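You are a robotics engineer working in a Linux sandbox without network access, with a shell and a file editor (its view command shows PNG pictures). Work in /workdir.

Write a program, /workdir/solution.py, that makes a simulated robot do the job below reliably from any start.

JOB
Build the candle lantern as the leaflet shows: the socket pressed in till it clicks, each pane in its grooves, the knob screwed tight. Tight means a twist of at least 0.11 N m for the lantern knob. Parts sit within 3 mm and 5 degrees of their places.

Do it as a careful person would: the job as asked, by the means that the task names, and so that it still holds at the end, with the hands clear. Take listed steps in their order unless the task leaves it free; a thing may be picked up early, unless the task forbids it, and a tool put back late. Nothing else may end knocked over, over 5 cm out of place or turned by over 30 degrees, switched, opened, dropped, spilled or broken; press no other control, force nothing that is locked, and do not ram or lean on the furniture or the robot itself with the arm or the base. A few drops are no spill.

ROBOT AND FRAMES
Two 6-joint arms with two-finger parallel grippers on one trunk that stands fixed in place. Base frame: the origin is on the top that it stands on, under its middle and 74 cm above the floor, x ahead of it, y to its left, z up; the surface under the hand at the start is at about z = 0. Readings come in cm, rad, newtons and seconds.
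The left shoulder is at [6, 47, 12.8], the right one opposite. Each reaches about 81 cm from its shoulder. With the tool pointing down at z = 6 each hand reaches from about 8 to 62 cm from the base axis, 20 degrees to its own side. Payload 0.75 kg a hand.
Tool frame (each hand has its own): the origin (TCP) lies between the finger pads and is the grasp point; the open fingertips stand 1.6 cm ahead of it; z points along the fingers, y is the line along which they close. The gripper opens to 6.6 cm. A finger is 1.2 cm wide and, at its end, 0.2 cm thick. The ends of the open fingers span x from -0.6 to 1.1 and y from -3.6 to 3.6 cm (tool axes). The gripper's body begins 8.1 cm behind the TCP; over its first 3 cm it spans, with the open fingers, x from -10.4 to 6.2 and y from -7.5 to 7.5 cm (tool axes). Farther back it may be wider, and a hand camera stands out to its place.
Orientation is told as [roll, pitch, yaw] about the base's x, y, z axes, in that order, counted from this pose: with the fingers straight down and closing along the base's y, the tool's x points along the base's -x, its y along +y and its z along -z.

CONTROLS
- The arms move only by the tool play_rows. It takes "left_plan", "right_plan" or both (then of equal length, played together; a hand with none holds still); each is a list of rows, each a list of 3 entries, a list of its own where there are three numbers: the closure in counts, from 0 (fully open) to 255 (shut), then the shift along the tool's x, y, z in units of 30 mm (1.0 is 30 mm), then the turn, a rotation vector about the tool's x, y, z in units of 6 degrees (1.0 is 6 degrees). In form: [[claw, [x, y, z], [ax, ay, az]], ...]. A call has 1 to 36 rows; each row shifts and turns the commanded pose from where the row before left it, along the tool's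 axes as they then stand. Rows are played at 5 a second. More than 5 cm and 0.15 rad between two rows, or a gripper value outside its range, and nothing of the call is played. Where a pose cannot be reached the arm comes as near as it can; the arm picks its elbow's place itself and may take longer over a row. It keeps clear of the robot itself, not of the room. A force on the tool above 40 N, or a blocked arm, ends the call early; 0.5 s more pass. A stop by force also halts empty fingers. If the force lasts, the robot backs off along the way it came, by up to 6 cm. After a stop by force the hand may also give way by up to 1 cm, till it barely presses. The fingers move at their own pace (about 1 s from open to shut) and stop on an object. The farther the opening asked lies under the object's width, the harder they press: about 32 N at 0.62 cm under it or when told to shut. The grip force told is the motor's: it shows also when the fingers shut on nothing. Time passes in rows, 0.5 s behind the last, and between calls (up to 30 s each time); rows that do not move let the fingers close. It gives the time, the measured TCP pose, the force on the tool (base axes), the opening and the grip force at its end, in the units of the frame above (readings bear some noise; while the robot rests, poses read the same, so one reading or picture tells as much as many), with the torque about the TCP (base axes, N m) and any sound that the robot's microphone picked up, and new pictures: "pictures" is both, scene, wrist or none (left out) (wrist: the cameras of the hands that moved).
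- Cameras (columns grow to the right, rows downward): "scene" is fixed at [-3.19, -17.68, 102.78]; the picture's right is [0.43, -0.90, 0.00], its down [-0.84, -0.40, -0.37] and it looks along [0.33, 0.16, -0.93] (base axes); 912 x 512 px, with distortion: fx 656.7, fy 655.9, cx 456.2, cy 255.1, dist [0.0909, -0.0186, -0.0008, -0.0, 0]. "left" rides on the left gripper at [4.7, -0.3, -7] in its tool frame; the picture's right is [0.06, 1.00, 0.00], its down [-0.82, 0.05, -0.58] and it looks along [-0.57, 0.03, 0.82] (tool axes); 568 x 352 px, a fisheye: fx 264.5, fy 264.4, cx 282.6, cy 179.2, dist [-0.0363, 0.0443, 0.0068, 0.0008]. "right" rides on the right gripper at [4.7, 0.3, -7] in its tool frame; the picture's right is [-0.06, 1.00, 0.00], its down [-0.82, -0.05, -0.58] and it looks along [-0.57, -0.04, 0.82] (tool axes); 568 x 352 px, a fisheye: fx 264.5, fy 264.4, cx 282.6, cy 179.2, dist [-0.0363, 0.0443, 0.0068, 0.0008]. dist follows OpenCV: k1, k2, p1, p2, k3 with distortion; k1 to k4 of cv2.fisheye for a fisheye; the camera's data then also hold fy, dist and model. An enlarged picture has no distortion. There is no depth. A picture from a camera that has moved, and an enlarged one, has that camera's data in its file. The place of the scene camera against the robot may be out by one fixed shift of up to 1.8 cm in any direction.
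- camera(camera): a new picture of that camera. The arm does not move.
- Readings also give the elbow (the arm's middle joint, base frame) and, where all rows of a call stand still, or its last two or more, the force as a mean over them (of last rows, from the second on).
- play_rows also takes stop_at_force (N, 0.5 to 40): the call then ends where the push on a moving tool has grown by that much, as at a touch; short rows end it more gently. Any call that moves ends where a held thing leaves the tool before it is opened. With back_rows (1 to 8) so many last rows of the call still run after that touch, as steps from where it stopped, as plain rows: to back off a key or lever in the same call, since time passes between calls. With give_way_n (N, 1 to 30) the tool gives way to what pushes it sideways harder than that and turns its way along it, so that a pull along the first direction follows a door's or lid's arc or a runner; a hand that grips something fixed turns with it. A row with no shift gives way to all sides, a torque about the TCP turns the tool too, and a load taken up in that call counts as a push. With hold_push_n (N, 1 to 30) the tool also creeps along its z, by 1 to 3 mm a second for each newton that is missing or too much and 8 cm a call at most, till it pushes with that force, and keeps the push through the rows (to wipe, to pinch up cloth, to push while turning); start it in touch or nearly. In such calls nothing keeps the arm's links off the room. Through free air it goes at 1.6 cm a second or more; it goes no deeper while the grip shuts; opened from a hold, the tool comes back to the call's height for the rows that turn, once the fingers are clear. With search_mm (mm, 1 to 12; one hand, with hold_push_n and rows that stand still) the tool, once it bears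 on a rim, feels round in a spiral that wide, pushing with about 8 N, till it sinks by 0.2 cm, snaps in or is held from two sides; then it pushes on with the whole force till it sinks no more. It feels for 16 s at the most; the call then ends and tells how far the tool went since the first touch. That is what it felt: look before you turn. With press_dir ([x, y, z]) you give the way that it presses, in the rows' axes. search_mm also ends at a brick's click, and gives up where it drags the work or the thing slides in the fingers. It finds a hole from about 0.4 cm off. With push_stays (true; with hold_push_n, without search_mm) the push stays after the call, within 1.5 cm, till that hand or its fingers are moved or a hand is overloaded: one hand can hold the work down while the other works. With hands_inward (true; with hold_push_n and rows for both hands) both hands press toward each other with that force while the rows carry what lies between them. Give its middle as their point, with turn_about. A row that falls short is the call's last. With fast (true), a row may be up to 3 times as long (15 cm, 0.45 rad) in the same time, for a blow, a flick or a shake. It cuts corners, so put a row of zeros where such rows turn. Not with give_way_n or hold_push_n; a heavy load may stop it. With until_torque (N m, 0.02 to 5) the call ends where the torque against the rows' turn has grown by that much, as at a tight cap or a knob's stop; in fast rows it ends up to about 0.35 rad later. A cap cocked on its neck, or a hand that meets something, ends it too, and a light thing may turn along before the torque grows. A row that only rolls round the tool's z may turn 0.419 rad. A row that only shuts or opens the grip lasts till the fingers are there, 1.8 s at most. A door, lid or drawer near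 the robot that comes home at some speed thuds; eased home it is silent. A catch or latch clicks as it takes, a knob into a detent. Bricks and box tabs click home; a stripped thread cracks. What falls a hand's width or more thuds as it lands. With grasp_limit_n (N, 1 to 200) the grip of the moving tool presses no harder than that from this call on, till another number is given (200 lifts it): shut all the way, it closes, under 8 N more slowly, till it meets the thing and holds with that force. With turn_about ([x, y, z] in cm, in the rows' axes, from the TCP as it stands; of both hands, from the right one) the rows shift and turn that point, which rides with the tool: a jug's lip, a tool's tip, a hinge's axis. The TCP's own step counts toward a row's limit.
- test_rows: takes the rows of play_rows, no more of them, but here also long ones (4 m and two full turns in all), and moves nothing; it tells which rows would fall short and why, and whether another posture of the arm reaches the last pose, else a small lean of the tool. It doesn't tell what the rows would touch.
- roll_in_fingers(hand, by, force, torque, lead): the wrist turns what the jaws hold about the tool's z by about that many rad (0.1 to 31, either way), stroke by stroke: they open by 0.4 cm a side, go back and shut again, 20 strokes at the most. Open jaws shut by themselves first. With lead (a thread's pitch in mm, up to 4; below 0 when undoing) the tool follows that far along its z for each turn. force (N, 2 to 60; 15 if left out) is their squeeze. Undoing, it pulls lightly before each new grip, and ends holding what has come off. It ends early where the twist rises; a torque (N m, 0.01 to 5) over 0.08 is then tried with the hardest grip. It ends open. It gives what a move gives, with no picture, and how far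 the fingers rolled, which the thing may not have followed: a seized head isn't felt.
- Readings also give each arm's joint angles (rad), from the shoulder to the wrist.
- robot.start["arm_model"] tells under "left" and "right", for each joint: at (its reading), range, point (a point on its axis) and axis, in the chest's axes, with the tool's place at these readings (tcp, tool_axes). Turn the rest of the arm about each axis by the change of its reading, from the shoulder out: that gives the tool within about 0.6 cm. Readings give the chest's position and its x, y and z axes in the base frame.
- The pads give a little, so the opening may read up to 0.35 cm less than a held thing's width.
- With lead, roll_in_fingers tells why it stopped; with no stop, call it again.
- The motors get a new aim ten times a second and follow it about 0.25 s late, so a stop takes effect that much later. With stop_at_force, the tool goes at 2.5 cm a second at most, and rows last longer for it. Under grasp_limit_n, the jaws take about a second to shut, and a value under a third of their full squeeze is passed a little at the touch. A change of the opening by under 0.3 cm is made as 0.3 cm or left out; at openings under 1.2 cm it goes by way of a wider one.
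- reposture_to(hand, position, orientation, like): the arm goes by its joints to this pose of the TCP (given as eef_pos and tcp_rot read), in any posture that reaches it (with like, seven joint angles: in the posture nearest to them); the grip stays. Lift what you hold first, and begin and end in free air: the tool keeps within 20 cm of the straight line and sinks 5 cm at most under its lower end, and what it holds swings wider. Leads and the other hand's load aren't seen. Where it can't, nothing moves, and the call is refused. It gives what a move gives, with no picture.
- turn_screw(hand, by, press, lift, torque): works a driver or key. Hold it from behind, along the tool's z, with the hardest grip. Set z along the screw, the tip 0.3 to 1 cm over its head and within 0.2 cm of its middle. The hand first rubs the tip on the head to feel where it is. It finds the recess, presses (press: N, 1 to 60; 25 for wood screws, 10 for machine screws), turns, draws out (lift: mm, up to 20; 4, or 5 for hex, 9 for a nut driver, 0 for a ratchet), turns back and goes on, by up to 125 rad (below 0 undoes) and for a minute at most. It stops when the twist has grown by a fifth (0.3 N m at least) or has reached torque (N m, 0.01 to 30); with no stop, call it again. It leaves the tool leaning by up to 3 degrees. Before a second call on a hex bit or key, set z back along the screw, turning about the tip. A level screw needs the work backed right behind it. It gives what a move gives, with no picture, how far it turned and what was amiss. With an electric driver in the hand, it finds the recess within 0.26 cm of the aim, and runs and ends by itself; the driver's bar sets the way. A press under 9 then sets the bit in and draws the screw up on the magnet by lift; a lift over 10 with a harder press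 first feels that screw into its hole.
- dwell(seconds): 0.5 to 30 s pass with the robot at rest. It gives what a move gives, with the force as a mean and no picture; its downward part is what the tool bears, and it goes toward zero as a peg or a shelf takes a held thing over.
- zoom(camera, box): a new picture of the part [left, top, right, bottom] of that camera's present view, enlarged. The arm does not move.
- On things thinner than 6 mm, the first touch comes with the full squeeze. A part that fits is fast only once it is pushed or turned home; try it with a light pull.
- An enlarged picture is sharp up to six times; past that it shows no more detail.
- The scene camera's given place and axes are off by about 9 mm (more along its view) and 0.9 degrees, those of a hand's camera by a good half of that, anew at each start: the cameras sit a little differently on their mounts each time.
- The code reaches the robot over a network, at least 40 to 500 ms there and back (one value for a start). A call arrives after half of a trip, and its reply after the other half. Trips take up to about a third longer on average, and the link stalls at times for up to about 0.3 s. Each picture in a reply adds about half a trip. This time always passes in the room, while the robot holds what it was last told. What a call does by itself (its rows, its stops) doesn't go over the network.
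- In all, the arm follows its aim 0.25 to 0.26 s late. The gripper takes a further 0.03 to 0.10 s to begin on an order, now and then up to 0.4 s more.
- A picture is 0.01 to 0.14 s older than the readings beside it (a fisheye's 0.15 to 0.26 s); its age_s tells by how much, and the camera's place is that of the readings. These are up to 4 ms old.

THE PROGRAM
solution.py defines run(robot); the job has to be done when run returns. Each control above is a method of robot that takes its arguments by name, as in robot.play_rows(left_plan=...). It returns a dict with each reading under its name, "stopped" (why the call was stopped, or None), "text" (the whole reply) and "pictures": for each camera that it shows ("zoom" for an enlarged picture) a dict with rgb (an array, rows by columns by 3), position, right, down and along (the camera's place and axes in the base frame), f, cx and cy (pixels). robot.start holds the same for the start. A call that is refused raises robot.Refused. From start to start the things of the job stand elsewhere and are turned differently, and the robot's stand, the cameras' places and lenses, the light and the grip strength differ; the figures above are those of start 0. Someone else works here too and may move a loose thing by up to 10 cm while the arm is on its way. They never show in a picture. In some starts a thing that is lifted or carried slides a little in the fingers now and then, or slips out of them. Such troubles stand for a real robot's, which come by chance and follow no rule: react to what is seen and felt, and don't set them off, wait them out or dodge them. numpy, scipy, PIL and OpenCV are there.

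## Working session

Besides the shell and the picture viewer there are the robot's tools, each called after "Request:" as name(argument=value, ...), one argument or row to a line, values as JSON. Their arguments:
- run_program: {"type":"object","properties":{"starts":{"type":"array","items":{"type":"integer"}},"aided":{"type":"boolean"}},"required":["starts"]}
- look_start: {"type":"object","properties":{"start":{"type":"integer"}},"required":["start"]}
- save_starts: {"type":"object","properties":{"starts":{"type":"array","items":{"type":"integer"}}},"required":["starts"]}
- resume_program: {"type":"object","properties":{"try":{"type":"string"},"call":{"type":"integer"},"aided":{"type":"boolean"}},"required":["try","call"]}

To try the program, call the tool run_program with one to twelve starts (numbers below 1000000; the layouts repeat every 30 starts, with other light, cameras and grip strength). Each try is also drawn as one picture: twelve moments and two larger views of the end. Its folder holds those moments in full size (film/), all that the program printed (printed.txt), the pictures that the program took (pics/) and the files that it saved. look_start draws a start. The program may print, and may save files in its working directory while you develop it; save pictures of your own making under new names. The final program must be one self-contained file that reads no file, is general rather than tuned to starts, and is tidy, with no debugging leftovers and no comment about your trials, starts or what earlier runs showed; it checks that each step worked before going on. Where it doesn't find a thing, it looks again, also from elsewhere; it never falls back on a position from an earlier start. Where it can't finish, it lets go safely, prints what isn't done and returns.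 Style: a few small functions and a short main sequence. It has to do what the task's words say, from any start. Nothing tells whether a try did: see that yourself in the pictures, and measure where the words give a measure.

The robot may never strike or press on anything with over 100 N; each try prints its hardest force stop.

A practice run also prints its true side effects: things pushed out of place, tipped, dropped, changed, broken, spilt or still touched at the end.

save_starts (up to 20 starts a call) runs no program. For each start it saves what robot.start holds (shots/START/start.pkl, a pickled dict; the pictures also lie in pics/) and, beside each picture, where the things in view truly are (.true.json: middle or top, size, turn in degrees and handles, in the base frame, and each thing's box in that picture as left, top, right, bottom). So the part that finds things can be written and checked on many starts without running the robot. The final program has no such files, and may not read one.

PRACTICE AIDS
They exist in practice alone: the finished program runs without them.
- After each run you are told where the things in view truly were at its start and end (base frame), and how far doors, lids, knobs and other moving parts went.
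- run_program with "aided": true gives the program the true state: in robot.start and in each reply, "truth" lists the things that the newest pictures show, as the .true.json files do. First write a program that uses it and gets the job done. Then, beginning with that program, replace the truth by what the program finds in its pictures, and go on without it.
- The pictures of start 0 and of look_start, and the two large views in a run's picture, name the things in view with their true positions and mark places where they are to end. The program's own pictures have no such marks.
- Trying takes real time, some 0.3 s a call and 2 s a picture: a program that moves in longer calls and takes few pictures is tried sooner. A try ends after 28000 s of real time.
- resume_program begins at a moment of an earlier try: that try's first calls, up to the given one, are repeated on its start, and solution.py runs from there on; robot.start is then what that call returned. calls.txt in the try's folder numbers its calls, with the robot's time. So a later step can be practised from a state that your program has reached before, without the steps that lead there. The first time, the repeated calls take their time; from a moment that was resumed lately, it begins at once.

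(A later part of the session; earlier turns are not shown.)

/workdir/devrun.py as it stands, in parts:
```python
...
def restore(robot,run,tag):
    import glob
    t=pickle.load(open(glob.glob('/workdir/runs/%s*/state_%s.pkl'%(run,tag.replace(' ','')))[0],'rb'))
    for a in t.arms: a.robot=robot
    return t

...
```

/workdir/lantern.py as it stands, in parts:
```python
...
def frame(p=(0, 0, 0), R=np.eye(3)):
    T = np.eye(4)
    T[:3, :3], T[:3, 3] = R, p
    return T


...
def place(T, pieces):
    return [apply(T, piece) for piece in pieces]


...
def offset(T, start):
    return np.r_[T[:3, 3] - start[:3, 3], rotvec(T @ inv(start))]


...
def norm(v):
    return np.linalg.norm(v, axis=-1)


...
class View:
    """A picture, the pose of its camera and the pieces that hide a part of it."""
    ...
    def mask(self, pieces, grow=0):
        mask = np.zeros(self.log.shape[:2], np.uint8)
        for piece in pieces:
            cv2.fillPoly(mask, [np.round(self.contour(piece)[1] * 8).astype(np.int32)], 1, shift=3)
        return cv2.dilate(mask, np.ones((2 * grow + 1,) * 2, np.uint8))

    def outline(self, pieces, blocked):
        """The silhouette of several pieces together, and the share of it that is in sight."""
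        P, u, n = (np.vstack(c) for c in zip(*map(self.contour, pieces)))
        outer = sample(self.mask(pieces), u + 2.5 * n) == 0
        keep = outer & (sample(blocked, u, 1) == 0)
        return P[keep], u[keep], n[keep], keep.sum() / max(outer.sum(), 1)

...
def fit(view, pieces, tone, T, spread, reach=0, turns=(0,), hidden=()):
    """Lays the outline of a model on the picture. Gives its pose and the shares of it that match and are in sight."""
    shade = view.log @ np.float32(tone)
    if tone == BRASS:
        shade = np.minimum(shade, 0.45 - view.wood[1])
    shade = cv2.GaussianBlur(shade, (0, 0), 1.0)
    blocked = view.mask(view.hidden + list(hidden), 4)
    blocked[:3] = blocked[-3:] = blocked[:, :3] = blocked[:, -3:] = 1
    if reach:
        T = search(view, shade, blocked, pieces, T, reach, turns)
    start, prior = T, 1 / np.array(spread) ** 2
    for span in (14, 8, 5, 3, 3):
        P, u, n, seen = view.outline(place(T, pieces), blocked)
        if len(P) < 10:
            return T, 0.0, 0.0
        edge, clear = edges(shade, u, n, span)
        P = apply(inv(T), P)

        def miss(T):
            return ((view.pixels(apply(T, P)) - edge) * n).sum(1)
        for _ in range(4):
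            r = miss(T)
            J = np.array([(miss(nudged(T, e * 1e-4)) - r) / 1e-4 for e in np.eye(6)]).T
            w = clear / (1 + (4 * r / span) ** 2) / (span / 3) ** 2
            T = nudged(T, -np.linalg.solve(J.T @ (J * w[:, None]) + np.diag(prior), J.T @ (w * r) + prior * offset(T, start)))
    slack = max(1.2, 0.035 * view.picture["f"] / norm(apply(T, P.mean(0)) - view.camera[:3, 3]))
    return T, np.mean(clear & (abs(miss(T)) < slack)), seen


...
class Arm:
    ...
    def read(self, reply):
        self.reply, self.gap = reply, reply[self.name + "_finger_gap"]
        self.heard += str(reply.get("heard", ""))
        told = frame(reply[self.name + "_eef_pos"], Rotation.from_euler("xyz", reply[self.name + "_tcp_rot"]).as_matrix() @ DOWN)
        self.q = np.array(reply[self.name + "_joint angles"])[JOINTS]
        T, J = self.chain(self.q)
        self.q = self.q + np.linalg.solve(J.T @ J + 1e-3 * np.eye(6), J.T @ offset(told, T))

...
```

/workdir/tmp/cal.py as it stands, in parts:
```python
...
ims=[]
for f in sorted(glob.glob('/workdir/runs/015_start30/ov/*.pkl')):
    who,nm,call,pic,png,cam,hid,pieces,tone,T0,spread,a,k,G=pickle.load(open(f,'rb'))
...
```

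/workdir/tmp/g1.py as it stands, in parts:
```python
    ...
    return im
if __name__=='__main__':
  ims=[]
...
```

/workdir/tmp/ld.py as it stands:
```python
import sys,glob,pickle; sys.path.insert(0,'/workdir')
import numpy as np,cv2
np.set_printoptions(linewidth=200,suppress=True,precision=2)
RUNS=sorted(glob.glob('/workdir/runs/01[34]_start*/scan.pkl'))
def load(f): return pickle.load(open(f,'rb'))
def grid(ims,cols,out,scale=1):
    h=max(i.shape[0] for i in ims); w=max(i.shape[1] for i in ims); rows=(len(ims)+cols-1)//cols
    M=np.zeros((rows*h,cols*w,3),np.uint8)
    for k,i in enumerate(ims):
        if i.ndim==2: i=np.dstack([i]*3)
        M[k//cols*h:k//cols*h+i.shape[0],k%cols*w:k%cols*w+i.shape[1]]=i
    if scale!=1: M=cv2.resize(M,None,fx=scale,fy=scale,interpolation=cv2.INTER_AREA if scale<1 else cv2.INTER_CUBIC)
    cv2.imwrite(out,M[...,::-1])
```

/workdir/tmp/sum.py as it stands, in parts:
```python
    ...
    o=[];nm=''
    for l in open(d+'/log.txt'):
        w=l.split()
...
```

View /workdir/tmp/a.png

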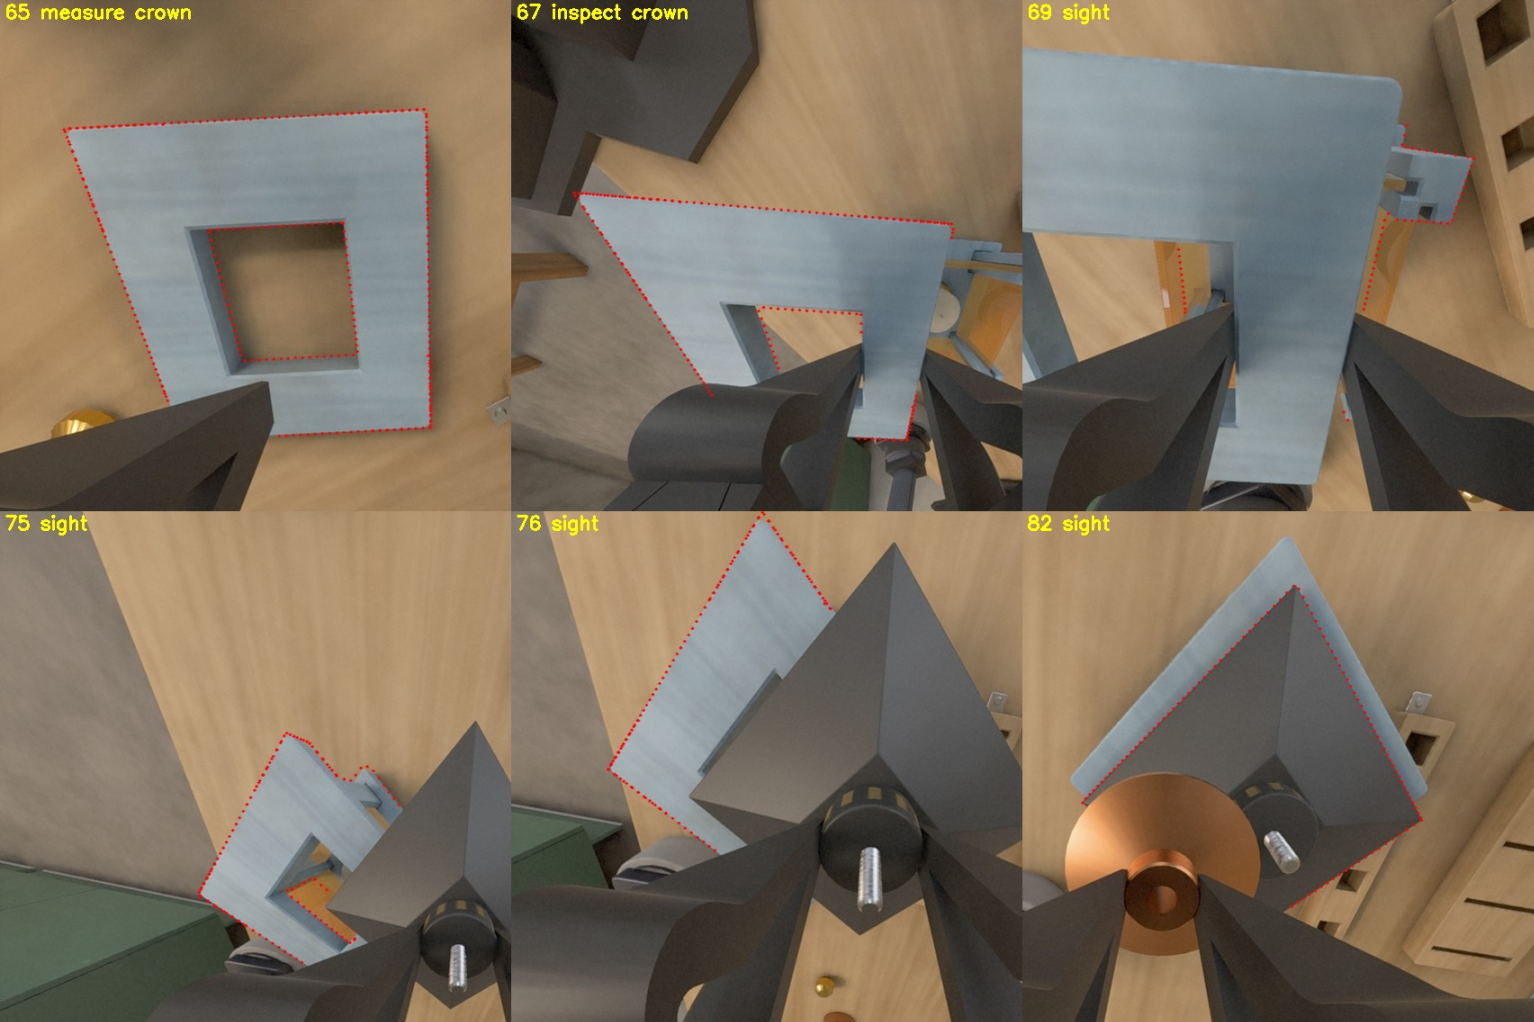

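```bash
cd /workdir
cat > tmp/yaw.py <<'EOF'
from ld import *
from lantern import *
import re
for d in sorted(glob.glob('/workdir/runs/%s*'%sys.argv[1])):
    F=[load(f) for f in sorted(glob.glob(d+'/ov/*.pkl'))]; o=[]; sc=[]
    for a,b in zip(F,F[1:]):
        if a[0]==b[0]=='sight' and a[11][0] and not b[11][0]:
            mv=(b[5]-a[5])[:2,3]; e=(b[13]-b[9])[:2,3]
            if norm(mv)>2: o.append(np.degrees((mv[0]*e[1]-mv[1]*e[0])/(mv@mv))); sc.append(100*mv@e/(mv@mv))
    print(d[-7:],'yaw',np.round(o[:14],0).astype(int),'scale%',np.round(sc[:14]).astype(int))
    L=[l for l in open(d+'/log.txt') if ' inspect ' in l]
    for l in L[:14]:
        v=np.array(re.findall(r'-?\d+\.\d*',l[l.index(' d ['):]),float)
        if abs(v[:3]).max()>.25 or abs(v[3:6]).max()>2 or v[6]<.55: print('    ',re.sub(r'p \[.*?\]','',re.sub(' +',' ',l)).strip()[:110])
EOF
python tmp/yaw.py 034
```

```text
start61 yaw [-5 -3 -4 -4 -4 -4 -3 -4 -4 -4 -4 -6 -4 -5] scale% [ 2  0 -2  1 -4  1 -1  1 -4  4  4  3  0  0]
     293 602 fit#48 inspect pane 1  d [-0.31 0.03 -0.11] [-0.03 0.13 -0.3 ] match 0.91 seen 0.61 f 488 (568, 568)
start62 yaw [-1 -1 -1 -1 -1 -1 -1 -1 -1 -1 -1 -1 -1 -1] scale% [ 1  0 -1  1 -1 -1  1 -1 -1  0  0  0  2  1]
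     510 962 fit#88 inspect knob  d [0. 0.01 0.11] [0.21 1.73 0.05] match 0.46 seen 0.69 f 991 (568, 568)
start63 yaw [3 2 4 2 3 3 3 3 3 2 3 2 3 3] scale% [-2  0  0  0  0 -2  0 -1  0 -1  3 -2 -3 -3]
     136 277 fit#25 inspect candle  d [ 0.12 0.01 -0.01] [ 0.27 -4. -0.09] match 0.90 seen 0.60 f 673 (568, 568)
start64 yaw [1 1 1 4 3 1 0 2 1 1 1 1 1] scale% [ 0  0 -1 -3  2  1  0 -1 -1 -1 -2 -1  0]
     351 767 fit#59 inspect pane 3  d [ 0.01 0.02 -0.03] [-0.45 -0.21 0.86] match 0.27 seen 0.61 f 482 (568, 568)
     378 815 fit#64 inspect pane 3  d [0.01 0. 0.01] [-0.7 0.42 1.16] match 0.25 seen 0.60 f 482 (568, 568)
     422 900 fit#70 inspect pane 3  d [0.02 0.01 0.01] [-0.96 0.8 1.72] match 0.36 seen 0.60 f 482 (568, 568)
     467 986 fit#76 inspect pane 3  d [0.01 0.01 0.01] [-1.3 0.62 1.68] match 0.19 seen 0.60 f 482 (568, 568)
start65 yaw [ 2 -1  1  0  2  1  0  0  1  0  0  1  2  2] scale% [-2 -1  0 -2  2 -4  2 -3 -1 -4 -2 -2 -1 -1]
     123 243 fit#23 inspect candle  d [ 0.07 -0.02 -0.05] [-1.09 -2.28 -0.06] match 0.87 seen 0.64 f 712 (568, 568)
     467 871 fit#83 inspect knob  d [0.01 0.01 0.03] [-0.02 -0.32 0.06] match 0.52 seen 0.69 f 998 (568, 568)
start66 yaw [-1 -1 -1 -1  0 -1  0 -2  0 -2 -1 -1 -2 -1] scale% [-2 -2  0 -1 -2 -1  0  0 -2  0 -1 -1 -1 -1]
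     515 1064 fit#88 inspect knob  d [-0.02 0.01 0.12] [-0.11 -0.17 0. ] match 0.49 seen 0.76 f 983 (568, 568)
start67 yaw [1 1 1 1 1 1 1 1 1 1 0 0 0 1] scale% [ 0 -1 -1  2 -1  0 -1 -1  0 -1 -1  0  0  1]
     272 509 fit#49 inspect pane 1  d [-0.03 0.06 -0.05] [ 0.35 0.18 -0.08] match 0.31 seen 0.62 f 446 (568, 568)
     288 531 fit#53 inspect pane 1  d [-0.06 0.07 -0.06] [ 0.42 -0.7 -0.15] match 0.36 seen 0.62 f 446 (568, 568)
     315 572 fit#58 inspect pane 1  d [-0.04 0.15 -0.15] [ 0.85 -0.02 -0.29] match 0.51 seen 0.61 f 446 (568, 568)
start68 yaw [-1  0  0  0  0  0 -1  0 -1  0  0 -1  0 -1] scale% [ 0  0  0  1  0  1 -1  0  0  1  1  0  1  1]
     519 1078 fit#88 inspect knob  d [0. 0.01 0.04] [-0.02 0.65 -0.04] match 0.48 seen 0.71 f 984 (568, 568)
```

```bash
cd /workdir && python - <<'EOF'
s=open('lantern.py').read()
def rep(a,b,n=1):
    global s
    assert s.count(a)>=1,a
    s=s.replace(a,b)
rep('''    return T, np.mean(clear & (abs(miss(T)) < slack)), seen
''','''    facing = np.round(np.arctan2(*n.T) * 4 / np.pi).astype(int) % 8
    return T, np.average(clear & (abs(miss(T)) < slack), weights=1 / np.maximum(np.bincount(facing), 8)[facing]), seen


def best_fit(view, pieces, tone, guesses, spread, **options):
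    """The fit that matches best, of those from several guesses. The first guess is favoured."""
    fits = [fit(view, pieces, tone, guesses[0], spread, **options)]
    if fits[0][1] < 0.9:
        fits += [fit(view, pieces, tone, T, spread, **options) for T in guesses[1:]]
    return max(fits, key=lambda f: f[1] - 0.06 * (f is not fits[0]) - 0.03 * norm(offset(f[0], fits[0][0]) * [1, 1, 1, 5, 5, 5]))
''')
open('lantern.py','w').write(s)
EOF
cat > tmp/pf.py <<'EOF'
from ld import *
from lantern import *
def get(f):
    who,nm,call,pic,png,cam,hid,pieces,tone,T,spread,a,k,G=load(f); pic['rgb']=cv2.imdecode(png,1)
    return who,nm,View(pic,cam,hid),pieces,tone,T,spread,a,k,G
def fits(run,who,name=''):
    for f in sorted(glob.glob('/workdir/runs/%s*/ov/*.pkl'%run)):
        x=load(f)
        if x[0]==who and x[1].startswith(name): yield f.split('start')[1].replace('/ov/',':')[:-4],get(f)
def draw(v,pieces,G,txt=''):
    im=(255*(v.picture['rgb']/255.)**.65).astype(np.uint8)
    for u in v.outline(place(G,pieces),v.mask(v.hidden,4))[1][::2]: cv2.circle(im,tuple((u*8).round().astype(int)),8,(255,0,0),-1,cv2.LINE_AA,3)
    cv2.putText(im,txt,(5,20),0,.7,(255,255,0),2); return im
if __name__=='__main__':
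  for tag,(who,nm,v,pieces,tone,T,spread,a,k,G) in fits('034','measure','pane'):
    r=[fit(v,pieces,tone,G@frame((dx,0,0)),spread,0.5) for dx in (-1.5,-1,-.5,0,.5,1,1.5)]
    b=max(r,key=lambda x:x[1])
    print(tag,'prior',T[:2,3],'old',G[:3,3],'best',b[0][:3,3],'%.2f'%b[1],'|',' '.join('%+.1f:%.2f'%((x[0]-b[0])[0,3],x[1]) for x in r))
EOF
python tmp/pf.py | awk 'NR%2==1 || /^6[47]/' | sed 's/  */ /g'
```

```text
61:047 prior [39.43 18.65] old [38.14 18.25 0.12] best [38.53 18.32 0.55] 0.73 | -1.6:0.61 -1.6:0.61 -0.2:0.38 +0.0:0.72 +0.0:0.70 +0.0:0.73 +0.8:0.33
61:055 prior [39.92 9.47] old [38.55 9.76 0.46] best [38.55 9.76 0.46] 0.71 | -0.3:0.36 -0.1:0.45 -0.0:0.65 +0.0:0.71 -0.0:0.68 +0.0:0.71 -0.1:0.61
62:045 prior [33.69 28.44] old [33.64 28.89 0.38] best [33.63 28.99 0.31] 0.64 | -1.4:0.32 -0.2:0.50 +0.0:0.64 +0.0:0.64 +0.0:0.64 -0.0:0.64 +1.0:0.34
62:053 prior [33.75 19.24] old [33.66 19.76 0.42] best [33.66 19.76 0.42] 0.78 | -1.8:0.50 -0.2:0.67 -0.0:0.74 +0.0:0.78 -0.0:0.70 -0.1:0.76 -0.0:0.68
63:044 prior [33.53 33.43] old [33.43 34.24 0.34] best [33.4 34.26 0.37] 0.72 | -1.3:0.33 -0.2:0.50 -0.0:0.68 -0.0:0.70 -0.0:0.66 +0.0:0.72 +1.3:0.32
63:052 prior [33.03 24.25] old [33.55 25.03 0.41] best [33.49 25.04 0.44] 0.75 | -0.0:0.48 +0.0:0.75 +0.0:0.71 +0.0:0.59 +0.0:0.68 +0.4:0.54 +0.0:0.67
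64:042 prior [33.19 17.8 ] old [33.47 18.94 0.37] best [33.48 18.94 0.28] 0.72 | -1.0:0.44 -0.1:0.54 -0.0:0.68 +0.0:0.72 -0.0:0.65 -0.0:0.68 -0.0:0.70
64:046 prior [33.06 13.2 ] old [34.59 13.87 0.66] best [34.2 13.9 0.86] 0.31 | -0.1:0.23 +0.0:0.30 +0.0:0.31 +0.0:0.31 +1.8:0.23 +1.5:0.24 +2.1:0.29
64:047 prior [33.06 13.2 ] old [33.84 14.29 0.05] best [33.89 14.29 -0.01] 0.63 | -0.5:0.46 -0.4:0.47 -0.3:0.62 -0.1:0.57 -0.0:0.53 +0.0:0.63 -0.0:0.53
64:051 prior [32.92 8.6 ] old [34.26 9.25 0.72] best [34.22 9.28 1.04] 0.33 | +0.0:0.27 -0.1:0.28 -0.1:0.26 +0.0:0.33 +0.1:0.22 +1.1:0.20 +2.0:0.20
64:052 prior [32.92 8.6 ] old [33.08 9.83 0.69] best [33.46 9.81 0.45] 0.77 | -0.7:0.43 -0.2:0.47 -0.3:0.56 -0.0:0.76 -0.0:0.72 +0.0:0.77 -0.1:0.64
64:080 prior [32.79 4. ] old [33.52 5.02 0.43] best [33.51 5.03 0.43] 0.74 | -0.9:0.38 -0.0:0.55 +0.0:0.74 +0.0:0.74 +0.0:0.74 +0.2:0.57 +0.0:0.74
65:042 prior [39.13 28.89] old [38.96 28.82 0.29] best [38.99 28.82 0.29] 0.77 | -1.0:0.33 -0.0:0.76 +0.0:0.75 +0.0:0.77 +0.0:0.74 +0.3:0.37 +0.6:0.36
65:050 prior [39.05 19.69] old [38.81 20.09 0.32] best [38.79 20.09 0.31] 0.83 | -0.1:0.50 +0.0:0.58 +0.0:0.83 +0.0:0.82 +0.0:0.83 +0.3:0.70 +0.2:0.65
66:045 prior [33.62 28.64] old [33.54 29.42 0.36] best [33.52 29.42 0.34] 0.71 | -1.3:0.42 -0.2:0.48 +0.0:0.71 +0.0:0.70 +0.0:0.68 +0.0:0.67 +1.1:0.40
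66:053 prior [33.74 19.44] old [33.76 20.33 0.45] best [33.76 20.33 0.44] 0.86 | -1.5:0.56 -0.1:0.65 +0.0:0.80 -0.0:0.86 +0.0:0.86 -0.0:0.79 +0.0:0.80
67:043 prior [39.74 14.52] old [39.23 13.33 -0.07] best [38.7 13.41 0.36] 0.81 | -1.0:0.44 -0.2:0.32 +0.0:0.81 +0.3:0.46 +0.7:0.41 +0.4:0.38 +1.8:0.35
67:068 prior [39.62 9.92] old [38.78 9.37 0.2 ] best [38.82 9.37 0.2 ] 0.87 | -1.3:0.41 -0.2:0.74 +0.0:0.87 -0.0:0.83 -0.0:0.85 +0.0:0.87 -0.0:0.79
67:073 prior [39.51 5.32] old [38.65 4.71 0.24] best [38.64 4.71 0.24] 0.83 | -1.4:0.51 -0.7:0.43 +0.0:0.79 +0.0:0.83 +0.0:0.83 +0.0:0.77 +0.1:0.80
67:077 prior [39.39 0.72] old [40.12 -1. -0.7 ] best [40.62 -1.13 -1.26] 0.73 | -1.4:0.60 -1.2:0.57 -0.0:0.71 -0.0:0.67 -0.0:0.67 +0.0:0.73 +0.6:0.40
68:046 prior [33.72 18.08] old [33.42 18.9 0.46] best [33.38 19. 0.44] 0.86 | -1.1:0.37 -0.1:0.58 -0.0:0.84 +0.0:0.85 +0.0:0.86 +0.0:0.74 +1.5:0.31
68:055 prior [33.69 8.88] old [33.39 9.68 0.45] best [33.34 9.68 0.48] 0.81 | -1.8:0.44 -0.1:0.71 +0.0:0.81 -0.0:0.80 +0.0:0.81 -0.0:0.79 -0.0:0.76
```

```bash
cd /workdir && wc -l lantern.py devrun.py && ls
```

```text
  924 lantern.py
   76 devrun.py
 1000 total
__pycache__
core.py
dev.py
devrun.py
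lantern.py
pics
runs
shots
solution.py
start0
tmp
vis.py
```

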